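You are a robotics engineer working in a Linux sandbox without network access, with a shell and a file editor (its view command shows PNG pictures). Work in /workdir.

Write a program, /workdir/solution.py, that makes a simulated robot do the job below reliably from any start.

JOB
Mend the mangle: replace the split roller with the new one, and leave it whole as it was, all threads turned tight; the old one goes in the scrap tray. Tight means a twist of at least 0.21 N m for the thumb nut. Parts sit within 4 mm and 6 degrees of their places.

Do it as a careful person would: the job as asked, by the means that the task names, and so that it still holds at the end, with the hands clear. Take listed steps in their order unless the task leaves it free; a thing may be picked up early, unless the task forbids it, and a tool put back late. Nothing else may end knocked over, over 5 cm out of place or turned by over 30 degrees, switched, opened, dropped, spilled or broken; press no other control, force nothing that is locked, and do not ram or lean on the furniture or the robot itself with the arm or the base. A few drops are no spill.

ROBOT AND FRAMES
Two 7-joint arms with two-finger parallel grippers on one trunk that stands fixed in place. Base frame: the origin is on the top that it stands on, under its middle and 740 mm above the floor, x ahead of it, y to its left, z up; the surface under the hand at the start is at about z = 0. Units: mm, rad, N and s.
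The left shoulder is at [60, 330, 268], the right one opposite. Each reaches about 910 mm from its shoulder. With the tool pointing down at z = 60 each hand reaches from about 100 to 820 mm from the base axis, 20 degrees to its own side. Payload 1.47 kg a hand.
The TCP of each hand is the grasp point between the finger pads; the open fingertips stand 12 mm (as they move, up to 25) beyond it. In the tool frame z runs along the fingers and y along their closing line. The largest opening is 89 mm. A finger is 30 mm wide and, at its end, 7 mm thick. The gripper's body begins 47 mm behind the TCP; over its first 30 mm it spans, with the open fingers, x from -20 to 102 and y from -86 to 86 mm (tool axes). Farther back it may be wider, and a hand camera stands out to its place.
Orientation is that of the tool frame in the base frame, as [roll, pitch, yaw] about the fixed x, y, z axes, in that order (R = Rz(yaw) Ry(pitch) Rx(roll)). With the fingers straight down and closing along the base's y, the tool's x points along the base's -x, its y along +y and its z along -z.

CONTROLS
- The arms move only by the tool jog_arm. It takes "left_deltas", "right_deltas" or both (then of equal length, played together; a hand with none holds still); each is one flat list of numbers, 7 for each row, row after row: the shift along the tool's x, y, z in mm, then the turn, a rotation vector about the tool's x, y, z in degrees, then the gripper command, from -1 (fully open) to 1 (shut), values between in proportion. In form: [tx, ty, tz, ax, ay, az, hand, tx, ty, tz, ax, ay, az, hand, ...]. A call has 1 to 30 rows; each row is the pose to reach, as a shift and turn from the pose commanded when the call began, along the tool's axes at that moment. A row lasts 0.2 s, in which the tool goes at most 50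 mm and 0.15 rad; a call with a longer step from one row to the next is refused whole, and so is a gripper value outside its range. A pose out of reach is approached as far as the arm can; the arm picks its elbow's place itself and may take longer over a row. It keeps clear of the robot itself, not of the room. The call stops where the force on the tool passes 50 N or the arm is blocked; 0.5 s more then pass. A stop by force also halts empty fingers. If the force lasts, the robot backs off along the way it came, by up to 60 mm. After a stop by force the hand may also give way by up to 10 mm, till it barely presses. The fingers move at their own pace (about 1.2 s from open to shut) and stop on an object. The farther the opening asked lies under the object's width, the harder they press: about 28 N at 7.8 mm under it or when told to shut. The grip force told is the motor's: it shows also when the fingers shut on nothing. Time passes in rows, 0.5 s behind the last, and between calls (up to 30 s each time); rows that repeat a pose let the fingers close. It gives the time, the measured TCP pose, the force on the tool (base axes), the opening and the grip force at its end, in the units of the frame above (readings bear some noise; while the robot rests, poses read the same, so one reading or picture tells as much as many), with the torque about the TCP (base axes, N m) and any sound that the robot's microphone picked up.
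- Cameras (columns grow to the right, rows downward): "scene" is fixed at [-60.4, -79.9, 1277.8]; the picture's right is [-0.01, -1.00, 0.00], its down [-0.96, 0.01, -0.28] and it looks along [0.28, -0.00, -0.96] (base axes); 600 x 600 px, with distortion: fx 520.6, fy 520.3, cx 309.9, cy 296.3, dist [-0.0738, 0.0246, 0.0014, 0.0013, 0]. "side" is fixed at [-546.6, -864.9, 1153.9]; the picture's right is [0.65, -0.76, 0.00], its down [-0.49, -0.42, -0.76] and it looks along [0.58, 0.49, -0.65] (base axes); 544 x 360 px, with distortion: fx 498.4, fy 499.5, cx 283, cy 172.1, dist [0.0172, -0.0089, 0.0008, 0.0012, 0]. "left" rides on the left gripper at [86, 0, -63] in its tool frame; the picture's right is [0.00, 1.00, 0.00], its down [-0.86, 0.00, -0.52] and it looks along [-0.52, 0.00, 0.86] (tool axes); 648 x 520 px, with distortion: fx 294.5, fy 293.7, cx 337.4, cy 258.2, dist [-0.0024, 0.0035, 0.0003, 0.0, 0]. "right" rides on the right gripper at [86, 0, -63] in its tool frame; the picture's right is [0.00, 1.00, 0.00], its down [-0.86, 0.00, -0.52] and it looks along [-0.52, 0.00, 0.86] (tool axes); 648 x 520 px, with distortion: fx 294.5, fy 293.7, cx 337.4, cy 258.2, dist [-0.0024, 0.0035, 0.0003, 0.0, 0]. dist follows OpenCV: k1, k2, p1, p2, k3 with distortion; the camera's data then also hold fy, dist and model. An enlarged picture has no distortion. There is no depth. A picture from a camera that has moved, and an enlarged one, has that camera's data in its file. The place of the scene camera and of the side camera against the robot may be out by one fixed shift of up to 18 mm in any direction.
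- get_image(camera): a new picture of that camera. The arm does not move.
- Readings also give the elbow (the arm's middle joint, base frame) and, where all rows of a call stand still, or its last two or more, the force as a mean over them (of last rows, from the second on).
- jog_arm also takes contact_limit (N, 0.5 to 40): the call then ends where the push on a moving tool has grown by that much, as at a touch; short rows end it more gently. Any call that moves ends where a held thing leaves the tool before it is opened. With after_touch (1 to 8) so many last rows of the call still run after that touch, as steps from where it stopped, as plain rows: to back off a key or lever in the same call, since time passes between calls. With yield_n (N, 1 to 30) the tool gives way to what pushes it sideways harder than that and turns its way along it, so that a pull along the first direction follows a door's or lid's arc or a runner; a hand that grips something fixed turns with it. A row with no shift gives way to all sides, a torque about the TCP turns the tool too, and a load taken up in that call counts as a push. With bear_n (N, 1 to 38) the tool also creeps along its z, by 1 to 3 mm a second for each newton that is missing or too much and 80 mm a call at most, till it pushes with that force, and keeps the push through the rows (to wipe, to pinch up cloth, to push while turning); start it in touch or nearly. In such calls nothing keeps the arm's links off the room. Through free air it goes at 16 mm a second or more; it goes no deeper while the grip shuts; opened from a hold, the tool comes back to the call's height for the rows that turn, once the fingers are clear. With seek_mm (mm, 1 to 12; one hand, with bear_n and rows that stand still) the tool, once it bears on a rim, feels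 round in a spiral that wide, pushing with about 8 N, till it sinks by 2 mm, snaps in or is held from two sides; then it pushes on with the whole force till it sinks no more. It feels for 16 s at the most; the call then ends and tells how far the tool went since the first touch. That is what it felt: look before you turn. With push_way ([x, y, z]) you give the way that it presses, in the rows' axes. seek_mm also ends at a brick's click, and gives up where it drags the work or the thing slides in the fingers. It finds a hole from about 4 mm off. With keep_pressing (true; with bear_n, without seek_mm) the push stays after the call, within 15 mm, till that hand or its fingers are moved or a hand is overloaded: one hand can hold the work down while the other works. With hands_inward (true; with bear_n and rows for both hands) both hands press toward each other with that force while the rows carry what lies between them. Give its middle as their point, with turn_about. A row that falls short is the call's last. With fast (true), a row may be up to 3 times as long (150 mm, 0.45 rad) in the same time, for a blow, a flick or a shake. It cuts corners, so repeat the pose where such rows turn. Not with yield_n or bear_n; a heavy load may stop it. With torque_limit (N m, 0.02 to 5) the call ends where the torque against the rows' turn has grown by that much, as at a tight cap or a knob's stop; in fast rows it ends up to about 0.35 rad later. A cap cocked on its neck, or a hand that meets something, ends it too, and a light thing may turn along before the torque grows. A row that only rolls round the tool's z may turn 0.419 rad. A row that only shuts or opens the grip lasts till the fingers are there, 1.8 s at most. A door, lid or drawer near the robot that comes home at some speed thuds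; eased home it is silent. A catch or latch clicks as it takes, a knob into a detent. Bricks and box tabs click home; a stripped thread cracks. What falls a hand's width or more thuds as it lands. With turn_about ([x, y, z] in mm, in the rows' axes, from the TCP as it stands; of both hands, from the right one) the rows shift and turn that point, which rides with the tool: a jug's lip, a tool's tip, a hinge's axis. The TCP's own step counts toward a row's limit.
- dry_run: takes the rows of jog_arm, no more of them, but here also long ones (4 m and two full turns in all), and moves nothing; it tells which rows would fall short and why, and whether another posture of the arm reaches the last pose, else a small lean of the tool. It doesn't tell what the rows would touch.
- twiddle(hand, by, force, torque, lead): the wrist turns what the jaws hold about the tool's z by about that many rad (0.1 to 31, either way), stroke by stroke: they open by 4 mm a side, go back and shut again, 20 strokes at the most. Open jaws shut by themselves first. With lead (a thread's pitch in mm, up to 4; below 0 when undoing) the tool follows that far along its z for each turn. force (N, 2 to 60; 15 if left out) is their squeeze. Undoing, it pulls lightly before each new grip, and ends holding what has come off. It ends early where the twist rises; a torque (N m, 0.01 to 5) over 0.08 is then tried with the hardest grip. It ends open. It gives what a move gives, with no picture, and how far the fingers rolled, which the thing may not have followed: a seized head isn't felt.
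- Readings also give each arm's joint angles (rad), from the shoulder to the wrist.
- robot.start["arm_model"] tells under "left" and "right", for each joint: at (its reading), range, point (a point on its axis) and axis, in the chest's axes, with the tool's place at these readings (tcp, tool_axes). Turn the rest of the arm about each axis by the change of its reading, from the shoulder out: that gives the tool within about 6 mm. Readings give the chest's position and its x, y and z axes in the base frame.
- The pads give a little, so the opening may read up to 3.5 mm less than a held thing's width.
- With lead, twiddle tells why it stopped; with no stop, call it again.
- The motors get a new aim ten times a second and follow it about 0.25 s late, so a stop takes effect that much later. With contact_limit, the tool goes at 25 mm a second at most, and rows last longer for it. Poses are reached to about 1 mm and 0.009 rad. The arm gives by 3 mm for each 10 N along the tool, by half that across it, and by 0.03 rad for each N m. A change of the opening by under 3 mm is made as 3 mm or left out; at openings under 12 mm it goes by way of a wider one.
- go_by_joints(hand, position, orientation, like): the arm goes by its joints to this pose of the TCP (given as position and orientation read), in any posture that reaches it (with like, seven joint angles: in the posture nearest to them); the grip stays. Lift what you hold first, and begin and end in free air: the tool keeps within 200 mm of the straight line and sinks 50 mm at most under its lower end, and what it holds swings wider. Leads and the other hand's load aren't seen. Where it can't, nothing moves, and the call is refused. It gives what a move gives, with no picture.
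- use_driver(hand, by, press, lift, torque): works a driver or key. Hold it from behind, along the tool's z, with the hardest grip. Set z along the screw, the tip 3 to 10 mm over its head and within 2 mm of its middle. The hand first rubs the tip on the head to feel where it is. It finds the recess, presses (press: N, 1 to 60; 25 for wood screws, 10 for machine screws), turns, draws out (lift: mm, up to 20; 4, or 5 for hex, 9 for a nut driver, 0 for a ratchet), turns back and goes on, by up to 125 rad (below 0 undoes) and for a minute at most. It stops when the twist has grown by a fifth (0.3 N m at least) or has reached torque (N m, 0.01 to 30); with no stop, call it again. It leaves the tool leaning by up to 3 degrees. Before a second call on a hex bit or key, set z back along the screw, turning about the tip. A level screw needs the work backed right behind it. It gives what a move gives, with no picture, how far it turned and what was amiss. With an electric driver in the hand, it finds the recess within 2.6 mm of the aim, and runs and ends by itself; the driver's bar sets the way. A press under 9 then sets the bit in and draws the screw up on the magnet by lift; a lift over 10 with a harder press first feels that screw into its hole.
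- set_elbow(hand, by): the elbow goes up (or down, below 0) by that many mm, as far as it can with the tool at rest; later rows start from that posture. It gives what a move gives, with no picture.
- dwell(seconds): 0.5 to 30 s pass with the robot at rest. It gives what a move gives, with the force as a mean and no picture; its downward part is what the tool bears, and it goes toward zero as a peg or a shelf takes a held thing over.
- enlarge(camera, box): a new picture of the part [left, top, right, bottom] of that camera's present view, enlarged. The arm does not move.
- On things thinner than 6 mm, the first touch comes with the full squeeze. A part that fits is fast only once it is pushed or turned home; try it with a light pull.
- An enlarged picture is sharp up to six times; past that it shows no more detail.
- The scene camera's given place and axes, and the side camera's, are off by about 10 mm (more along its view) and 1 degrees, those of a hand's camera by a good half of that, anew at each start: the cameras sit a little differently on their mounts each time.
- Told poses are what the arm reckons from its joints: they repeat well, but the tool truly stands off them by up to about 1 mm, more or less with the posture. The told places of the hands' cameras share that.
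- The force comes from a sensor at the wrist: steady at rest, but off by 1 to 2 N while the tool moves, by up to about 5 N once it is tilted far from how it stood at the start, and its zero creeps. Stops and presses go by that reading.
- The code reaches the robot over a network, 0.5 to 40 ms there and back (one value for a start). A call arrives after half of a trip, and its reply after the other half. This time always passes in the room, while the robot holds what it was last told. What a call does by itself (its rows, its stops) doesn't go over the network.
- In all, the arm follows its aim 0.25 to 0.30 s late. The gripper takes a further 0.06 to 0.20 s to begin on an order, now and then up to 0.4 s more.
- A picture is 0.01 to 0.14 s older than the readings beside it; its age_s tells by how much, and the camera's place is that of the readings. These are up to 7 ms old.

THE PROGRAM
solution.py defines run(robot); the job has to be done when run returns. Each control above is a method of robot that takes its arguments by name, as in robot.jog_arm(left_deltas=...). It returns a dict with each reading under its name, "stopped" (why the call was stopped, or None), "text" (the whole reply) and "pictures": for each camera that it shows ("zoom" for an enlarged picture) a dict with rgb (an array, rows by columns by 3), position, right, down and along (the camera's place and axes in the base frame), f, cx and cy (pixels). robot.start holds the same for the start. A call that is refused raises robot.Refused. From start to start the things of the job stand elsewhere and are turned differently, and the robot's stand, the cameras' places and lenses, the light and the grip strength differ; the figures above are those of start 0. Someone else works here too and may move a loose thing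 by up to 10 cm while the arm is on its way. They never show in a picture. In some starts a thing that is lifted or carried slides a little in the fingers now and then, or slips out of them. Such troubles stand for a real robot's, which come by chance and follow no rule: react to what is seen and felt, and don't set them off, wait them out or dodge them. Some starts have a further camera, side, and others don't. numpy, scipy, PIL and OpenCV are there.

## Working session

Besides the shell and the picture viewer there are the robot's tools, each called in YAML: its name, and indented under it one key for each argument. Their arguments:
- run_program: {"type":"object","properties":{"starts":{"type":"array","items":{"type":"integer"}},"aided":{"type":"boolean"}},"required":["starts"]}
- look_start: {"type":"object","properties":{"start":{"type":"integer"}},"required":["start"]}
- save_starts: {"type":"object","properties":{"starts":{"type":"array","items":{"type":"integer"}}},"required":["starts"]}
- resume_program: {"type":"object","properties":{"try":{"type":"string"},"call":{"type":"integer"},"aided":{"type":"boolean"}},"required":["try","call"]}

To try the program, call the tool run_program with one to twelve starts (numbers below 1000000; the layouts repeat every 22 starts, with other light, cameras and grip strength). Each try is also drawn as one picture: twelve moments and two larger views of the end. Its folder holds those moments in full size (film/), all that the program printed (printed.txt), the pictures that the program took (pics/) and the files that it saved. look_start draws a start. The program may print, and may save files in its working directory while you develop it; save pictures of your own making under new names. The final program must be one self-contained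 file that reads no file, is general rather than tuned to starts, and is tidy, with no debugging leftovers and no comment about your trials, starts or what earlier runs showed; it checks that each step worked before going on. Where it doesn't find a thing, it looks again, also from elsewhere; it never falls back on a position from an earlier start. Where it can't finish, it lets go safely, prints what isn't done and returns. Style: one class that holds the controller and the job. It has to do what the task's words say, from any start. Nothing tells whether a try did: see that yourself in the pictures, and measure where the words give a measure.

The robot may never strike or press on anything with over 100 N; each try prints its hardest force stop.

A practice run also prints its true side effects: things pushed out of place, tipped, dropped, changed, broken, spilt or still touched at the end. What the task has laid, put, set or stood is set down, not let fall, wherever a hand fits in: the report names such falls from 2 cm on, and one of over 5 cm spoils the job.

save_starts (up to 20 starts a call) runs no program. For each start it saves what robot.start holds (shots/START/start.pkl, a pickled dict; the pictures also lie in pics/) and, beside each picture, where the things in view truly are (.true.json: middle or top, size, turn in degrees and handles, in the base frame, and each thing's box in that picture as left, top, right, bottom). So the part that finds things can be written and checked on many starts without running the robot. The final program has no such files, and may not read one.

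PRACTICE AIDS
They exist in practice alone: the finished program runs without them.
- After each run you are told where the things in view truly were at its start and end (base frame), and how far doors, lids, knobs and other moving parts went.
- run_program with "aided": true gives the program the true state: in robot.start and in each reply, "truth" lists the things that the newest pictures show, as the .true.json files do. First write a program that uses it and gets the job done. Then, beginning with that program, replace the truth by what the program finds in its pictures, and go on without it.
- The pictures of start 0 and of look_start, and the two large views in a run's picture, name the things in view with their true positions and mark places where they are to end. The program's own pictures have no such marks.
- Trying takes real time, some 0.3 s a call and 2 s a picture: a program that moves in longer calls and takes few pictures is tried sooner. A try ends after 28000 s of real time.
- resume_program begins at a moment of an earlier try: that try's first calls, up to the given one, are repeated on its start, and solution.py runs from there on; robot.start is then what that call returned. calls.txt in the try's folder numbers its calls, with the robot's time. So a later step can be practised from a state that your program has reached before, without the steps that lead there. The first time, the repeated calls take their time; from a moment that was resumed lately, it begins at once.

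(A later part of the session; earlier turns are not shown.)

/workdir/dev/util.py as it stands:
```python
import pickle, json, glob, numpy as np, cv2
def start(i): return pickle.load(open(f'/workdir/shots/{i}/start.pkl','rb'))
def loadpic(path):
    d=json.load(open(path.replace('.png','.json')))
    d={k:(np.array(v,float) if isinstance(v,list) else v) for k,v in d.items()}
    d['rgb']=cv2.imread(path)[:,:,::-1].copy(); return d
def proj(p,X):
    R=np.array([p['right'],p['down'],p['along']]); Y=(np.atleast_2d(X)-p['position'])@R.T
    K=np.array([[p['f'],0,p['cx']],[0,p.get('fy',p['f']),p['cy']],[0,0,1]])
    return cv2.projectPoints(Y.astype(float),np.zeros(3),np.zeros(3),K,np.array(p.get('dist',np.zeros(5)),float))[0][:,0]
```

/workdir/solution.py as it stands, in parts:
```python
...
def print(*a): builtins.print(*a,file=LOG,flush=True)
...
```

```bash
mkdir -p /workdir/src; cd /workdir; cat > src/00_head.py <<'E'
"""Mend the mangle: strip it from the top, change the split roller, build it up again.

Lengths are in mm and angles in rad. Poses are 4 x 4 matrices in the robot's base frame. Parts are found
by fitting their shapes to the edges in the hand cameras' pictures; the arms' ways are tried on a model
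of the robot and the table before they are driven.
"""
import itertools
import math
from types import SimpleNamespace as Record

import cv2
import numpy as np
from scipy.optimize import least_squares
from scipy.spatial import ConvexHull
from scipy.spatial.transform import Rotation

DEG = math.pi / 180
HANDS = ("left", "right")
UP = np.array([0.0, 0.0, 1.0])


# ---------------------------------------------------------------------------------------------- poses

def shift(x=0.0, y=0.0, z=0.0):
    pose = np.eye(4)
    pose[:3, 3] = x, y, z
    return pose


def turn(x=0.0, y=0.0, z=0.0):
    """Pose of a rotation vector."""
    pose = np.eye(4)
    pose[:3, :3] = cv2.Rodrigues(np.array([x, y, z], float))[0]
    return pose


def inverse(pose):
    back = np.eye(4)
    back[:3, :3] = pose[:3, :3].T
    back[:3, 3] = -pose[:3, :3].T @ pose[:3, 3]
    return back


def pose_of(six):
    return shift(*six[:3]) @ turn(*six[3:])


def six_of(pose):
    return np.concatenate([pose[:3, 3], Rotation.from_matrix(pose[:3, :3]).as_rotvec()])


def moved(pose, points):
    return np.asarray(points, float) @ pose[:3, :3].T + pose[:3, 3]


def raised(pose, by):
    return shift(z=by) @ pose


def heading(pose):
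    return math.atan2(pose[1, 0], pose[0, 0])


def wrapped(angle):
    return (angle + math.pi) % (2 * math.pi) - math.pi


def upright(x, y, z, yaw):
    return shift(x, y, z) @ turn(z=yaw)


def hanging(x, y, z, yaw):
    """Tool pose with the fingers straight down and the camera's side towards the heading yaw."""
    return upright(x, y, z, yaw) @ turn(x=math.pi)


def gap(a, b):
    """Distance and angle between two poses."""
    six = six_of(inverse(a) @ b)
    return np.linalg.norm(six[:3]), np.linalg.norm(six[3:])


def between(a, b, share):
    return a @ pose_of(six_of(inverse(a) @ b) * share)


E
cat > src/10_solids.py <<'E'
# --------------------------------------------------------------------------------------------- shapes

def solid(points, colour=None):
    """Convex body with its face planes, and its edges with the normals of the faces beside them."""
    points = np.asarray(points, float)
    hull = ConvexHull(points)
    edges = []
    for face, neighbours in enumerate(hull.neighbors):
        for corner, other in enumerate(neighbours):
            normals = hull.equations[[face, other], :3]
            if face < other and normals[0] @ normals[1] < 0.99999:
                edges.append((points[np.delete(hull.simplices[face], corner)], normals))
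    corners = points[hull.vertices]
    middle = (corners.min(0) + corners.max(0)) / 2
    return Record(corners=corners, planes=np.unique(hull.equations.round(6), axis=0), edges=edges, middle=middle,
                  radius=np.linalg.norm(corners - middle, axis=1).max(), colour=colour)


def box(xs, ys, zs, colour=None):
    return solid(list(itertools.product(xs, ys, zs)), colour)


def rod(radius, ends, colour=None, axis=2, at=(0, 0), sides=36):
    """Cylinder along a coordinate axis; at holds its other two coordinates."""
    ring = [(at[0] + radius * math.cos(a), at[1] + radius * math.sin(a)) for a in np.arange(sides) * 2 * math.pi / sides]
    return solid([(*point[:axis], end, *point[axis:]) for point in ring for end in ends], colour)


def depth_in(body, points):
    """How far points lie inside a convex body; below 0 outside."""
    return -(points @ body.planes[:, :3].T + body.planes[:, 3]).max(1)


def shape(solids, spacing, plain=(), bores=()):
    """A thing made of convex bodies, with points along its edges. The edges of plain bodies aren't looked for;
    a bore (x, y, z, radius, way that its face looks along z) adds the rim of a hole."""
    marks = []
    for body in solids:
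        found = []
        for (a, b), normals in body.edges:
            length = np.linalg.norm(b - a)
            count = max(1, round(length / spacing))
            for share in (np.arange(count) + 0.5) / count:
                found.append([a + share * (b - a), (b - a) / length, *normals])
        found = np.array(found)
        for other in [*solids, *plain]:
            if other is not body:
                found = found[depth_in(other, found[:, 0]) < -0.05]
        marks.append(found)
    for x, y, z, radius, way in bores:
        marks.append([[(x + radius * math.cos(a), y + radius * math.sin(a), z), (-math.sin(a), math.cos(a), 0),
                       (0, 0, way), (0, 0, way)] for a in np.arange(16) * math.pi / 8])
    marks = np.concatenate(marks)
    bend = (marks[:, 2] * marks[:, 3]).sum(1)
    bodies = [*solids, *plain]
    return Record(solids=bodies, points=marks[:, 0], tangents=marks[:, 1], normals=marks[:, 2:],
                  sharp=(bend < 0.5) | (bend > 0.99999), corners=np.concatenate([body.corners for body in bodies]))


E
cat > src/30_vision.py <<'E'
# --------------------------------------------------------------------------------------------- vision

def view_of(picture):
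    """A picture without distortion, with its camera's told pose."""
    rgb = np.ascontiguousarray(picture["rgb"][:, :, :3], np.uint8)
    lens = np.array([[picture["f"], 0, picture["cx"]], [0, picture.get("fy", picture["f"]), picture["cy"]], [0, 0, 1.0]])
    if np.any(picture.get("dist", 0)):
        maps = cv2.initUndistortRectifyMap(lens, np.array(picture["dist"], float), None, lens, rgb.shape[1::-1], cv2.CV_32F)
        rgb = cv2.remap(rgb, *maps, cv2.INTER_CUBIC, borderMode=cv2.BORDER_REPLICATE)
    told = shift(*picture["position"])
    told[:3, :3] = Rotation.from_matrix(np.array([picture[axis] for axis in ("right", "down", "along")]).T).as_matrix()
    tone = np.sqrt(cv2.GaussianBlur(rgb.astype(np.float32), (0, 0), 0.7) + 12) * 22
    return Record(rgb=rgb, tone=tone, lens=lens, told=told, pose=told, covers=[], size=np.array(rgb.shape[1::-1]))


def project(view, points):
    """Pixels and depths of points."""
    local = moved(inverse(view.pose), points)
    depth = local[..., 2]
    return local[..., :2] / np.maximum(depth, 1)[..., None] * view.lens[[0, 1], [0, 1]] + view.lens[:2, 2], depth


def in_picture(view, points, border=2):
    pixels, depth = project(view, points)
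    return (depth > 20) & (pixels >= border).all(-1) & (pixels <= view.size - 1 - border).all(-1)


def on_plane(view, pixels, z):
    """The points at height z that pixels show."""
    rays = np.c_[(np.atleast_2d(pixels) - view.lens[:2, 2]) / view.lens[[0, 1], [0, 1]], np.ones(len(np.atleast_2d(pixels)))]
    rays = rays @ view.pose[:3, :3].T
    return view.pose[:3, 3] + rays * ((z - view.pose[2, 3]) / np.minimum(rays[:, 2], -1e-3))[:, None]


def hidden(eye, points, things):
    """Which points are hidden from the eye by things, given as (shape, pose)."""
    covered = np.zeros(len(points), bool)
    for form, pose in things:
        back = inverse(pose)
        start, rays = moved(back, eye), (points - eye) @ back[:3, :3].T
        lengths = np.linalg.norm(rays, axis=1)
        for body in form.solids:
            offset = body.middle - start
            near = np.flatnonzero(~covered & (offset @ offset - (rays @ offset / lengths) ** 2 < body.radius ** 2))
            if len(near):
                speed = rays[near] @ body.planes[:, :3].T
                speed[np.abs(speed) < 1e-9] = 1e-9
                cross = -(body.planes[:, :3] @ start + body.planes[:, 3]) / speed
                enter = np.where(speed < 0, cross, 0).max(1)
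                leave = np.minimum(np.where(speed > 0, cross, 1).min(1), 1)
                covered[near[(leave - enter) * lengths[near] > 0.6]] = True
    return covered


def visible_edges(view, form, pose, others=()):
    """The edge points of a shape that a view shows, and the direction across the edge in the picture."""
    eye = moved(inverse(pose), view.pose[:3, 3])
    sight = eye - form.points
    facing = np.einsum("nij,nj->ni", form.normals, sight / np.linalg.norm(sight, axis=1)[:, None])
    outline = (facing[:, 0] > 0) != (facing[:, 1] > 0)
    index = np.flatnonzero(outline | form.sharp & (facing.min(1) > 0.1))
    points = moved(pose, form.points[index])
    keep = in_picture(view, points, 4)
    index, points = index[keep], points[keep]
    keep = ~hidden(view.pose[:3, 3], points, [(form, pose), *others, *view.covers])
    index, points = index[keep], points[keep]
    pixels = project(view, points)[0]
    along = project(view, points + 0.1 * form.tangents[index] @ pose[:3, :3].T)[0] - pixels
    along /= np.linalg.norm(along, axis=1)[:, None] + 1e-12
    return Record(index=index, points=points, pixels=pixels, along=along, across=along[:, ::-1] * [1, -1],
                  outline=outline[index])


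def edge_profiles(view, edges, reach):
    """Strength of the change of colour across each edge point, at offsets from -reach to reach pixels."""
    steps = np.arange(-reach - 1, reach + 2)
    line = edges.pixels[:, None] + edges.across[:, None] * steps[None, :, None]
    colours = sum(cv2.remap(view.tone, (line + edges.along[:, None] * side).astype(np.float32), None, cv2.INTER_LINEAR,
                            borderMode=cv2.BORDER_REPLICATE) for side in (-2, -1, 0, 1, 2)) / 5
    return np.linalg.norm(colours[:, 2:] - colours[:, :-2], axis=2) / 2


def edge_peaks(profiles):
    """Offsets and strengths of the three strongest edges in each profile."""
    left, middle, right = profiles[:, :-2], profiles[:, 1:-1], profiles[:, 2:]
    peaks = np.where((middle > left) & (middle >= right), middle, 0)
    offsets = np.arange(peaks.shape[1]) - peaks.shape[1] // 2 + 0.5 * (left - right) / np.minimum(left + right - 2 * middle, -1e-6)
    best = np.argsort(-peaks, axis=1)[:, :3]
    return np.take_along_axis(offsets, best, 1), np.take_along_axis(peaks, best, 1)


def edge_slopes(view, edges, pivot):
    """How many pixels each edge point moves across its edge for a small shift and turn in the pivot's axes."""
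    local = moved(inverse(view.pose), edges.points)
    focal = view.lens[[0, 1], [0, 1]] * edges.across / local[:, 2:]
    slope = np.c_[focal, -(focal * local[:, :2]).sum(1) / local[:, 2]] @ view.pose[:3, :3].T @ pivot[:3, :3]
    return np.c_[slope, np.cross(moved(inverse(pivot), edges.points), slope)]


def sweep_edges(views, form, pose, pivot, spread, others):
    """The shift and turn within about the spread that lays most edge points on edges of the pictures."""
    tables = []
    for view in views:
        edges = visible_edges(view, form, pose, others)
        if len(edges.index) >= 8:
            slopes = edge_slopes(view, edges, pivot) * spread
            reach = int(np.clip(2 * np.median(np.linalg.norm(slopes, axis=1)) + 3, 4, 70))
            strength = edge_profiles(view, edges, reach)
            strength = strength / (strength + 0.5 * strength.max(1, keepdims=True) + 6) * (0.5 + edges.outline[:, None])
            every = 1 + len(slopes) // 300
            tables.append((slopes[::every], strength[::every].astype(np.float32), reach))
    random = np.random.default_rng(0)
    best = np.zeros((1, 6))
    for scale, count in ((0.8, 3000), (0.35, 1500), (0.15, 1000), (0.06, 600)) if tables else ():
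        tries = np.r_[best, best[random.integers(len(best), size=count)] + random.normal(size=(count, 6)) * scale]
        score = -0.004 * (tries ** 2).sum(1)
        for slopes, strength, reach in tables:
            soft = cv2.GaussianBlur(strength, (0, 1), max(0.5, 0.16 * scale * reach))
            soft -= soft.mean(1, keepdims=True)
            soft[:, [0, -1]] = 0
            columns = np.clip(np.rint(tries @ slopes.T).astype(int) + reach, 0, 2 * reach)
            score += soft[np.arange(len(slopes)), columns].mean(1) / len(tables)
        best = tries[np.argsort(-score)[:max(1, count // 100)]]
    return best[0] * spread


def fit_pose(views, form, pose, spread, pivot=None, others=(), sweep=True):
    """Lay a shape on the edges in the views. The spread tells how far the pose may be off, as a shift along and a
    turn about the axes of the pivot. Gives the pose, the share of the outline that lies on edges, how many points
    of the outline are in sight, and the information matrix of the fit."""
    pivot = shift(*pose[:3, 3]) if pivot is None else pivot
    spread = np.asarray(spread, float)
    inner = inverse(pivot) @ pose
    six = sweep_edges(views, form, pose, pivot, spread, others) if sweep else np.zeros(6)
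    fit = Record(pose=pose, share=0.0, count=0, information=np.eye(6) * 1e-9)
    for width in (3.0, 2.0, 1.2, 0.8, 0.8):
        pose = pivot @ pose_of(six) @ inner
        rows = []
        for view in views:
            edges = visible_edges(view, form, pose, others)
            if len(edges.index):
                grain = max(1.0, (view.lens[0, 0] / 300) ** 0.7)
                offsets, strengths = edge_peaks(edge_profiles(view, edges, int(2.5 * width * grain) + 2))
                rows.append((edge_slopes(view, edges, pivot @ shift(*six[:3])) / grain, offsets / grain, strengths, edges.outline))
        if not rows:
            return fit
        slopes, offsets, strengths, outline = (np.concatenate(column) for column in zip(*rows))
        trust = np.clip((strengths - 2) / 8, 0, 1) * np.sqrt(strengths / (strengths.max(1, keepdims=True) + 1e-6))
        step = np.zeros(6)
        for _ in range(4):
            weights = trust * np.exp(-0.5 * ((offsets - (slopes @ step)[:, None]) / width) ** 2)
            pick = weights.argmax(1)[:, None]
            miss = np.take_along_axis(offsets, pick, 1)[:, 0]
            weight = np.take_along_axis(weights, pick, 1)[:, 0] * np.where(outline, 1.0, 0.4)
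            information = slopes.T @ (slopes * weight[:, None]) * 0.5
            step = np.linalg.solve(information + np.diag(spread ** -2.0), slopes.T @ (weight * miss) * 0.5 - six / spread ** 2)
        six = six_of(shift(*(six + step)[:3]) @ turn(*step[3:]) @ turn(*six[3:]))
        hits = ((np.abs(offsets - (slopes @ step)[:, None]) < 1.0) & (strengths > 4)).any(1)
        fit = Record(pose=pivot @ pose_of(six) @ inner, share=hits[outline].sum() / max(1, outline.sum()),
                     count=int(outline.sum()), information=information)
    return fit


E
cat > dev/models0.py <<'E'
import sys; sys.path.insert(0,'/workdir/dev')
for f in ('00_head','10_solids','30_vision'): exec(open(f'/workdir/src/{f}.py').read())
from util import loadpic, start
np.set_printoptions(precision=2,suppress=True,linewidth=200)
P0=dict(bz=10,pi=111,po=129,fw=60,nw=32,nz=120,sl=6,cv=3,cu=2,cz=4,co=2,rl=100,cr=15,cl=109,ar=5,rz=128.6,
        ei=101,bw=18,hr=4.5,nh=223,nc=8,nb=3.2,ww=5.5,wl=9.5,fi=13.5,fo=15.5,fz=152,wz=178,iz=178,iw=15,tw=45,tz=40,tt=56,
        sw=5,sh=14,cx=8,cb=186,s2=85,s3=45,lt=2.5)
def frame(p):
    p=Record(**p); S=[box((-140,140),(-70,70),(0,p.bz))]
    for e in (1,-1):
        xs=(e*p.pi,e*p.po)
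        S.append(solid([(x,s*y,z) for x in xs for s in(1,-1) for y,z in((p.fw,p.bz),(p.nw+(p.fw-p.nw)*(p.nz-79)/(p.nz-p.bz),79))]))
        for s in (1,-1):
            S.append(solid([(x,s*y,z) for x in xs for y,z in((p.sl,79),(p.nw+(p.fw-p.nw)*(p.nz-79)/(p.nz-p.bz),79),(p.nw,p.nz),(p.sl,p.nz))]))
            S.append(solid([(x,s*y,z) for x in xs for y in(p.sl,p.nw) for z in(p.nz,202-p.cz)]+[(x,s*y,202) for x in(e*(p.pi+p.cu),e*(p.po-p.cu)) for y in(p.sl+p.cv,p.nw-p.co)]))
        S.append(rod(3,(202,234),at=(120*e,20*e),sides=16))
    S.append(solid([(x,y,z) for x in(-p.pi,p.pi) for y,z in((-p.tw,p.tz),(p.tw,p.tz),(0,p.tt))]))
    S.append(rod(22,(-p.rl,p.rl),axis=0,at=(0,85)))
    return shape(S,5)
def roller(p):
    p=Record(**p); return shape([rod(22,(-p.rl,p.rl),axis=0),rod(p.cr,(-p.cl,p.cl),axis=0),rod(p.ar,(-136,136),axis=0,sides=16)],4)
def bar(p):
    p=Record(**p); return shape([box((-p.ei,p.ei),(-p.bw,p.bw),(0,16))]+[box((e*p.ei,e*139),(-33,33),(0,16)) for e in(1,-1)],3,bores=[(120*e,20*e,16,p.hr,1) for e in(1,-1)])
def nut(p):
    p=Record(**p); return shape([rod(15,(p.nh-218,17)),rod(p.nc,(0,p.nh-218))],2,bores=[(0,0,17,p.nb,1)])
def block(p):
    p=Record(**p); return shape([box((-p.wl,p.wl),(-p.ww,p.ww),(0,p.wz-134)),box((-p.fi,-p.wl),(-p.iw,p.iw),(p.fz-134,p.iz-134)),box((p.wl,p.fo),(-15,15),(p.fz-134,52))],1.5)
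def draw(view,items,scale=2,crop=None):
    im=cv2.resize(view.rgb,None,fx=scale,fy=scale,interpolation=cv2.INTER_CUBIC)
    for i,(f,T) in enumerate(items):
        e=visible_edges(view,f,T,items[:i]+items[i+1:])
        for q,o in zip(e.pixels,e.outline): cv2.circle(im,tuple(int(v) for v in np.rint(((q+0.5)*scale-0.5)*16)),14,(255,0,0) if o else (255,0,255),-1,cv2.LINE_AA,4)
    if crop: im=im[int(crop[1]*scale):int(crop[3]*scale),int(crop[0]*scale):int(crop[2]*scale)]
    return im
def sheet(ims,cols,path='/workdir/pics/m.png'):
    h=max(i.shape[0] for i in ims); w=max(i.shape[1] for i in ims); ims=[np.pad(i,((0,h-i.shape[0]),(0,w-i.shape[1]),(0,0))) for i in ims]
    while len(ims)%cols: ims.append(ims[0]*0)
    cv2.imwrite(path,np.vstack([np.hstack(ims[i:i+cols]) for i in range(0,len(ims),cols)])[:,:,::-1])
def scene(p,names):
    L=[(frame(p),np.eye(4))]
    if 'r' in names: L.append((roller(p),shift(z=p['rz'])))
    if 'A' in names: L.append((block(p),shift(120,0,134)))
    if 'B' in names: L.append((block(p),upright(-120,0,134,math.pi)))
    if 't' in names: L.append((bar(p),shift(z=202)))
    if 'n' in names: L+= [(nut(p),shift(120*e,20*e,218)) for e in(1,-1)]
    return L
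def merge(L):
    S=[]
    for f,T in L:
        for b in f.solids:
            n=b.planes[:,:3]@T[:3,:3].T
            S.append(Record(planes=np.c_[n,b.planes[:,3]-n@T[:3,3]],middle=moved(T,b.middle),radius=b.radius))
    return Record(solids=S,points=np.concatenate([moved(T,f.points) for f,T in L]),tangents=np.concatenate([f.tangents@T[:3,:3].T for f,T in L]),normals=np.concatenate([f.normals@T[:3,:3].T for f,T in L]),sharp=np.concatenate([f.sharp for f,T in L]))
E
cat > dev/t1.py <<'E'
exec(open('/workdir/dev/models0.py').read())
import time
M=upright(482.3,-113.7,0,15*DEG); ims=[]
for f,n in (('003_start16/pics/005_right','rABtn'),('004_start16/pics/012_left','rABtn'),('007_start16/pics/080_right','rAB'),('007_start16/pics/086_right','rAB')):
    v=view_of(loadpic(f'/workdir/runs/{f}.png')); F=merge(scene(P0,n)); t=time.time()
    r=fit_pose([v],F,M,[5,5,5,.012,.012,.012],pivot=v.pose); print(time.time()-t,r.share,r.count,six_of(inverse(v.pose)@M@inverse(r.pose)@v.pose)*[1,1,1,57,57,57])
    ims.append(draw(v,[(F,r.pose)],2.4,(130,60,560,450)))
sheet(ims,2)
E
python3 dev/t1.py
```

```text
0.0659029483795166 0.69826224328594 633 [ 5.09 -4.01  9.34 -0.21 -0.29 -0.64]
0.06821250915527344 0.6709741550695825 1006 [ 1.14  0.12 -6.81  0.31  0.01 -0.53]
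0.045528411865234375 0.6880503144654088 795 [ 3.63 -4.58  8.13 -0.15 -0.14 -0.74]
0.036800384521484375 0.7744755244755245 572 [ 3.98 -4.49  8.2  -0.4  -0.02 -0.64]
```

View /workdir/pics/m.png

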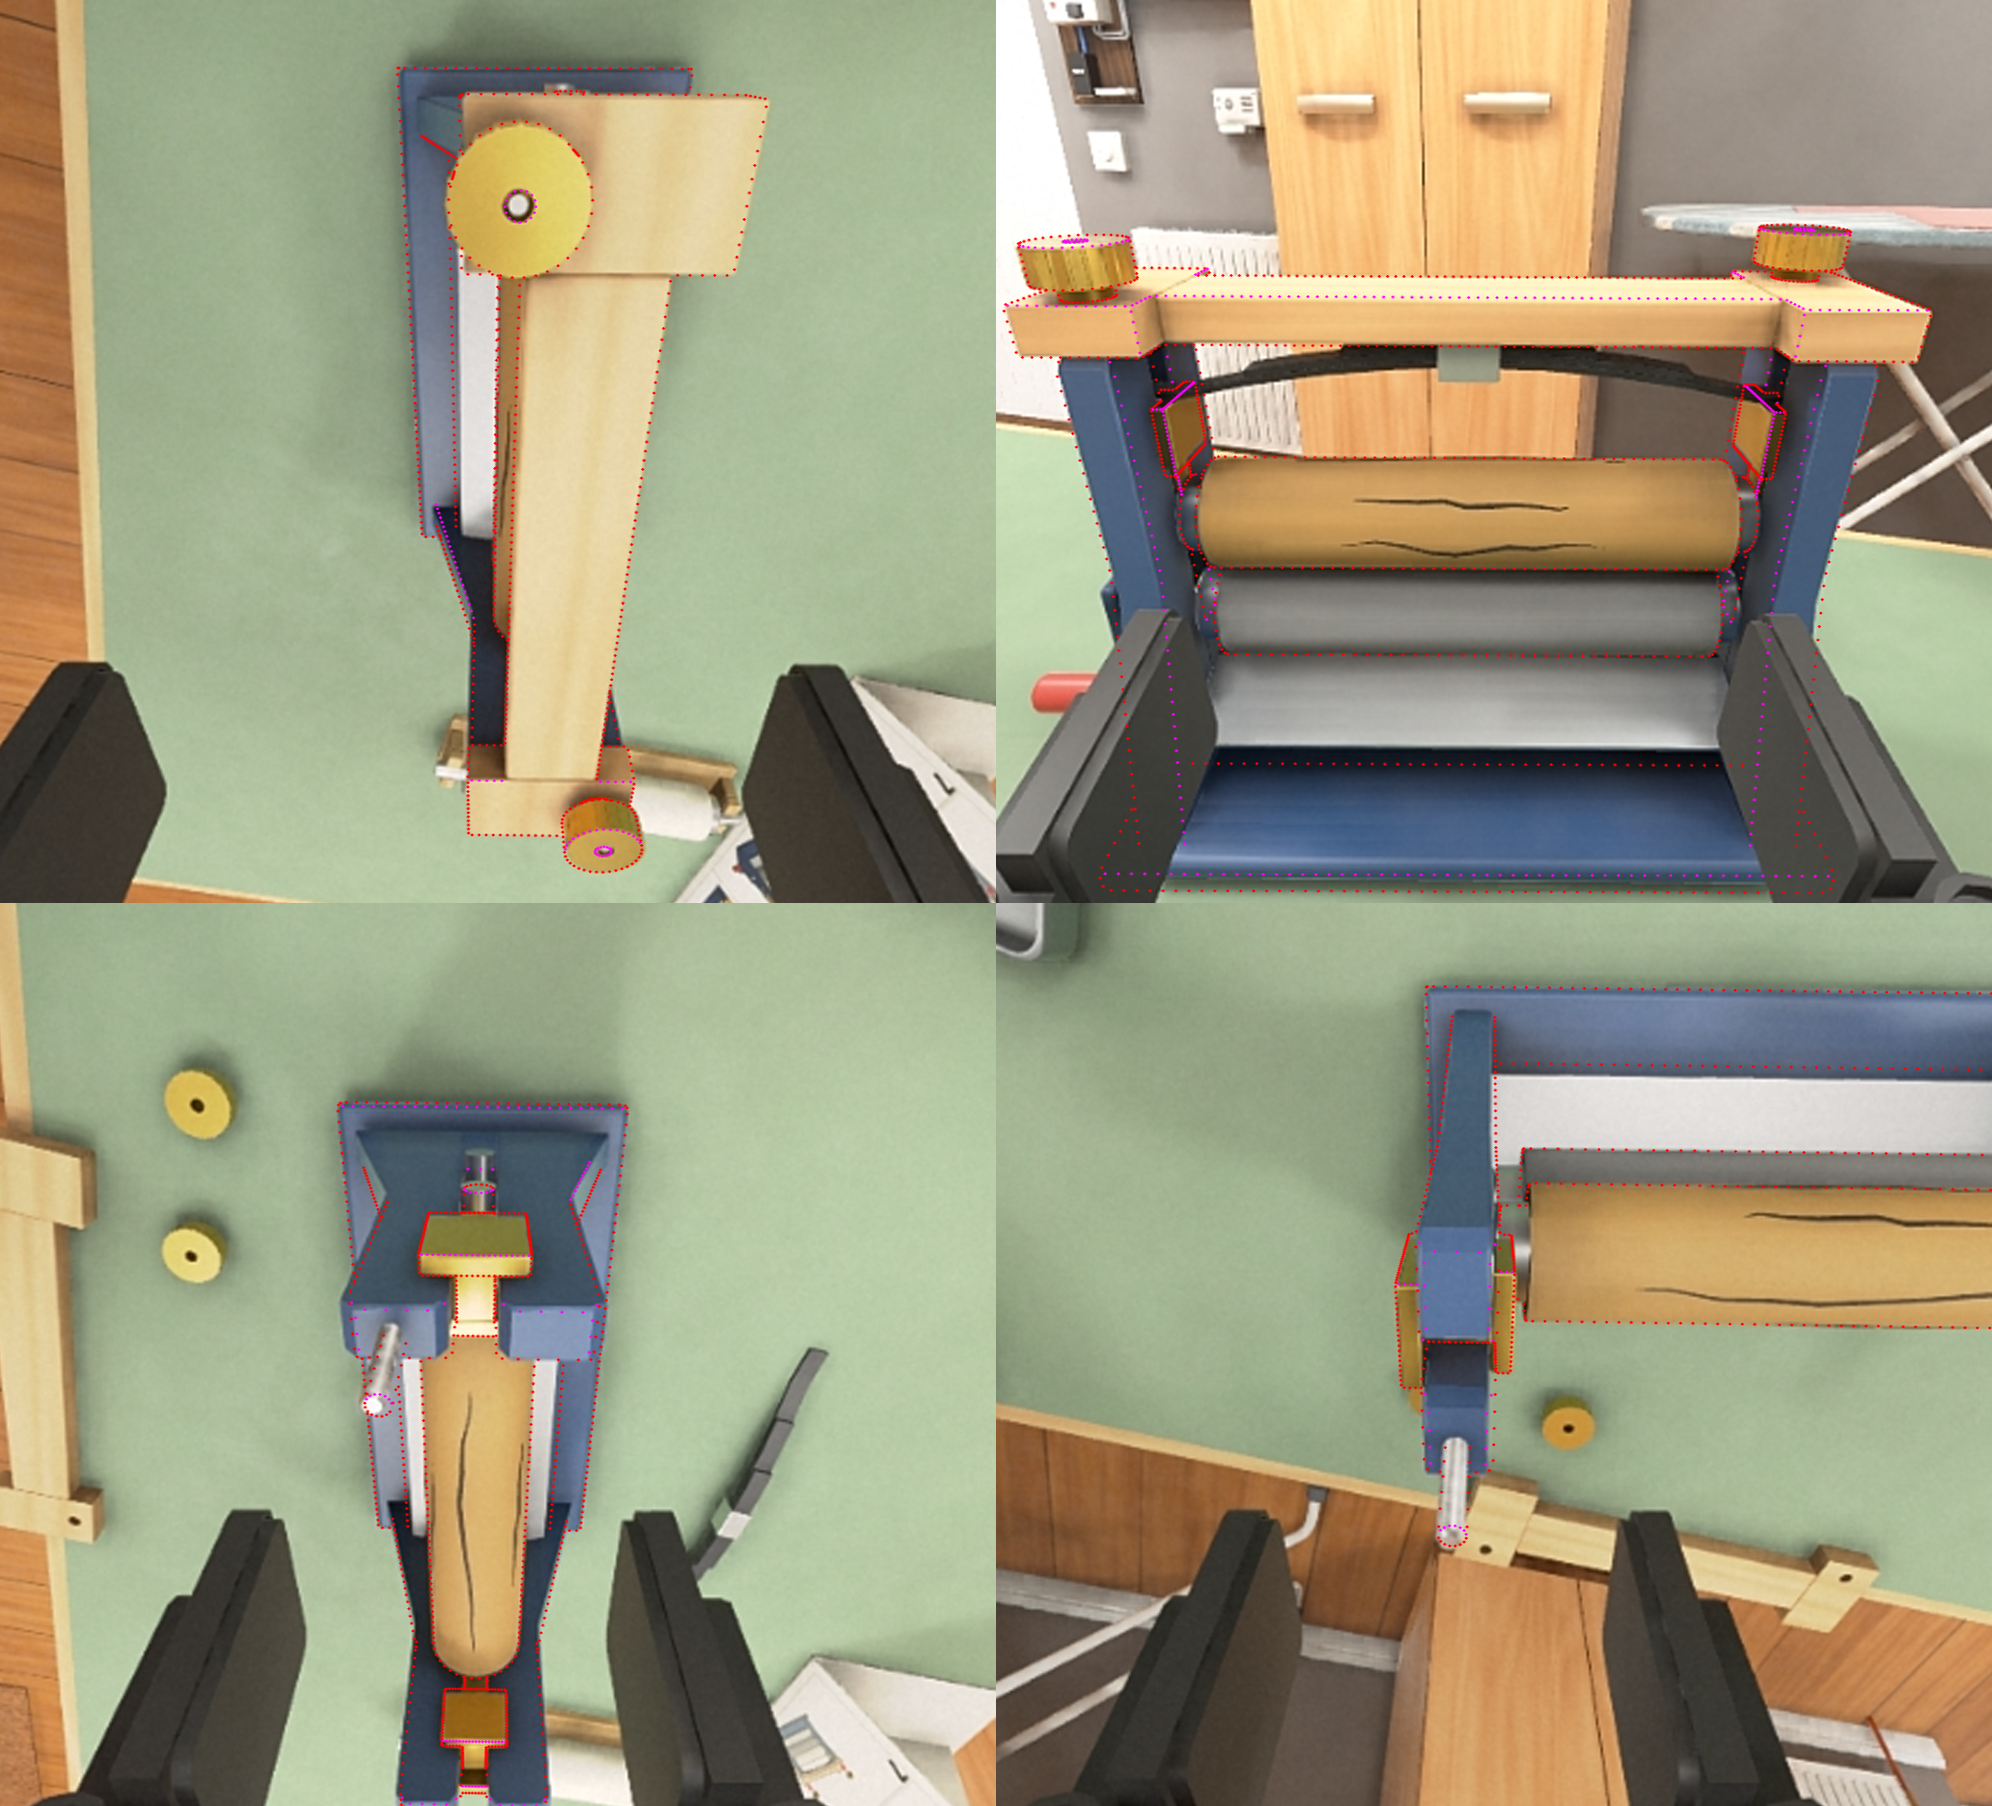

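```bash
cd /workdir; cat >> dev/models0.py <<'E'
def rectify(views,T,o,ex,ey,xr,yr,s=8,step=10):
    xs=np.arange(xr[0],xr[1],1/s); ys=np.arange(yr[1],yr[0],-1/s)
    G=moved(T,np.array(o)+xs[None,:,None]*np.array(ex)+ys[:,None,None]*np.array(ey)); out=np.zeros(G.shape[:2]+(3,),np.uint8)
    for v in views:
        px=project(v,G)[0].astype(np.float32); ok=in_picture(v,G); out[ok]=cv2.remap(v.rgb,px,None,cv2.INTER_CUBIC)[ok]
    ov=out.copy()
    for x in range(int(math.ceil(xr[0]/step))*step,int(xr[1]),step): cv2.line(ov,(int((x-xr[0])*s),0),(int((x-xr[0])*s),out.shape[0]),(255,0,0),1); cv2.putText(out,str(x),(int((x-xr[0])*s)+2,12),0,0.45,(255,0,0))
    for y in range(int(math.ceil(yr[0]/step))*step,int(yr[1]),step): cv2.line(ov,(0,int((yr[1]-y)*s)),(out.shape[1],int((yr[1]-y)*s)),(255,0,0),1); cv2.putText(out,str(y),(2,int((yr[1]-y)*s)-2),0,0.45,(255,0,0))
    return cv2.addWeighted(out,0.65,ov,0.35,0)
E
cat > dev/t2.py <<'E'
exec(open('/workdir/dev/models0.py').read())
M=upright(482.3,-113.7,0,15*DEG)
V=[view_of(loadpic(f'/workdir/runs/004_start16/pics/{f}.png')) for f in('014_left','015_zoom','016_zoom','017_zoom')]
P0.update(pi=112,po=128,cv=2.5)
F=merge(scene(P0,'rABtn')); r=fit_pose(V[:1],F,M,[5,5,5,.012,.012,.012],pivot=V[0].pose); r=fit_pose(V,F,r.pose,[1,1,1,.003,.003,.003]); print(r.share)
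a=rectify(V,r.pose,(0,5,0),(1,0,0),(0,0,1),(-20,140),(145,210),10)
v=view_of(loadpic('/workdir/runs/007_start16/pics/065_right.png')); F=merge(scene(P0,'rAB')); r=fit_pose([v],F,M,[5,5,5,.012,.012,.012],pivot=v.pose)
E=inverse(v.pose)@M@inverse(r.pose)@v.pose; print(six_of(E))
v2=view_of(loadpic('/workdir/runs/007_start16/pics/068_right.png')); v2.pose=v2.told@E
b=rectify([v],r.pose,(0,0,186),(1,0,0),(0,1,0),(-140,20),(-15,15),10,5)
v3=view_of(loadpic('/workdir/runs/003_start16/pics/001_zoom.png'))
r=fit_pose([v3],roller(P0),upright(850,50,34,math.pi/2),[15,15,10,1e-4,1e-4,.02]); print(r.share)
c=rectify([v3],r.pose,(0,0,3),(1,0,0),(0,1,0),(-150,-70),(-40,40),5); d=rectify([v3],r.pose,(0,0,-24),(1,0,0),(0,1,0),(-150,-70),(-40,40),5)
e=rectify([v3],r.pose,(0,0,3),(1,0,0),(0,1,0),(70,150),(-40,40),5); f=rectify([v3],r.pose,(0,0,-24),(1,0,0),(0,1,0),(70,150),(-40,40),5)
cv2.imwrite('/workdir/pics/m.png',np.vstack([a,b,np.hstack([c,d,e,f])])[:,:,::-1])
E
python3 dev/t2.py
```

```text
0.6679221594475832
[ 4.98 -3.5   9.57 -0.   -0.   -0.01]
0.4411764705882353
```

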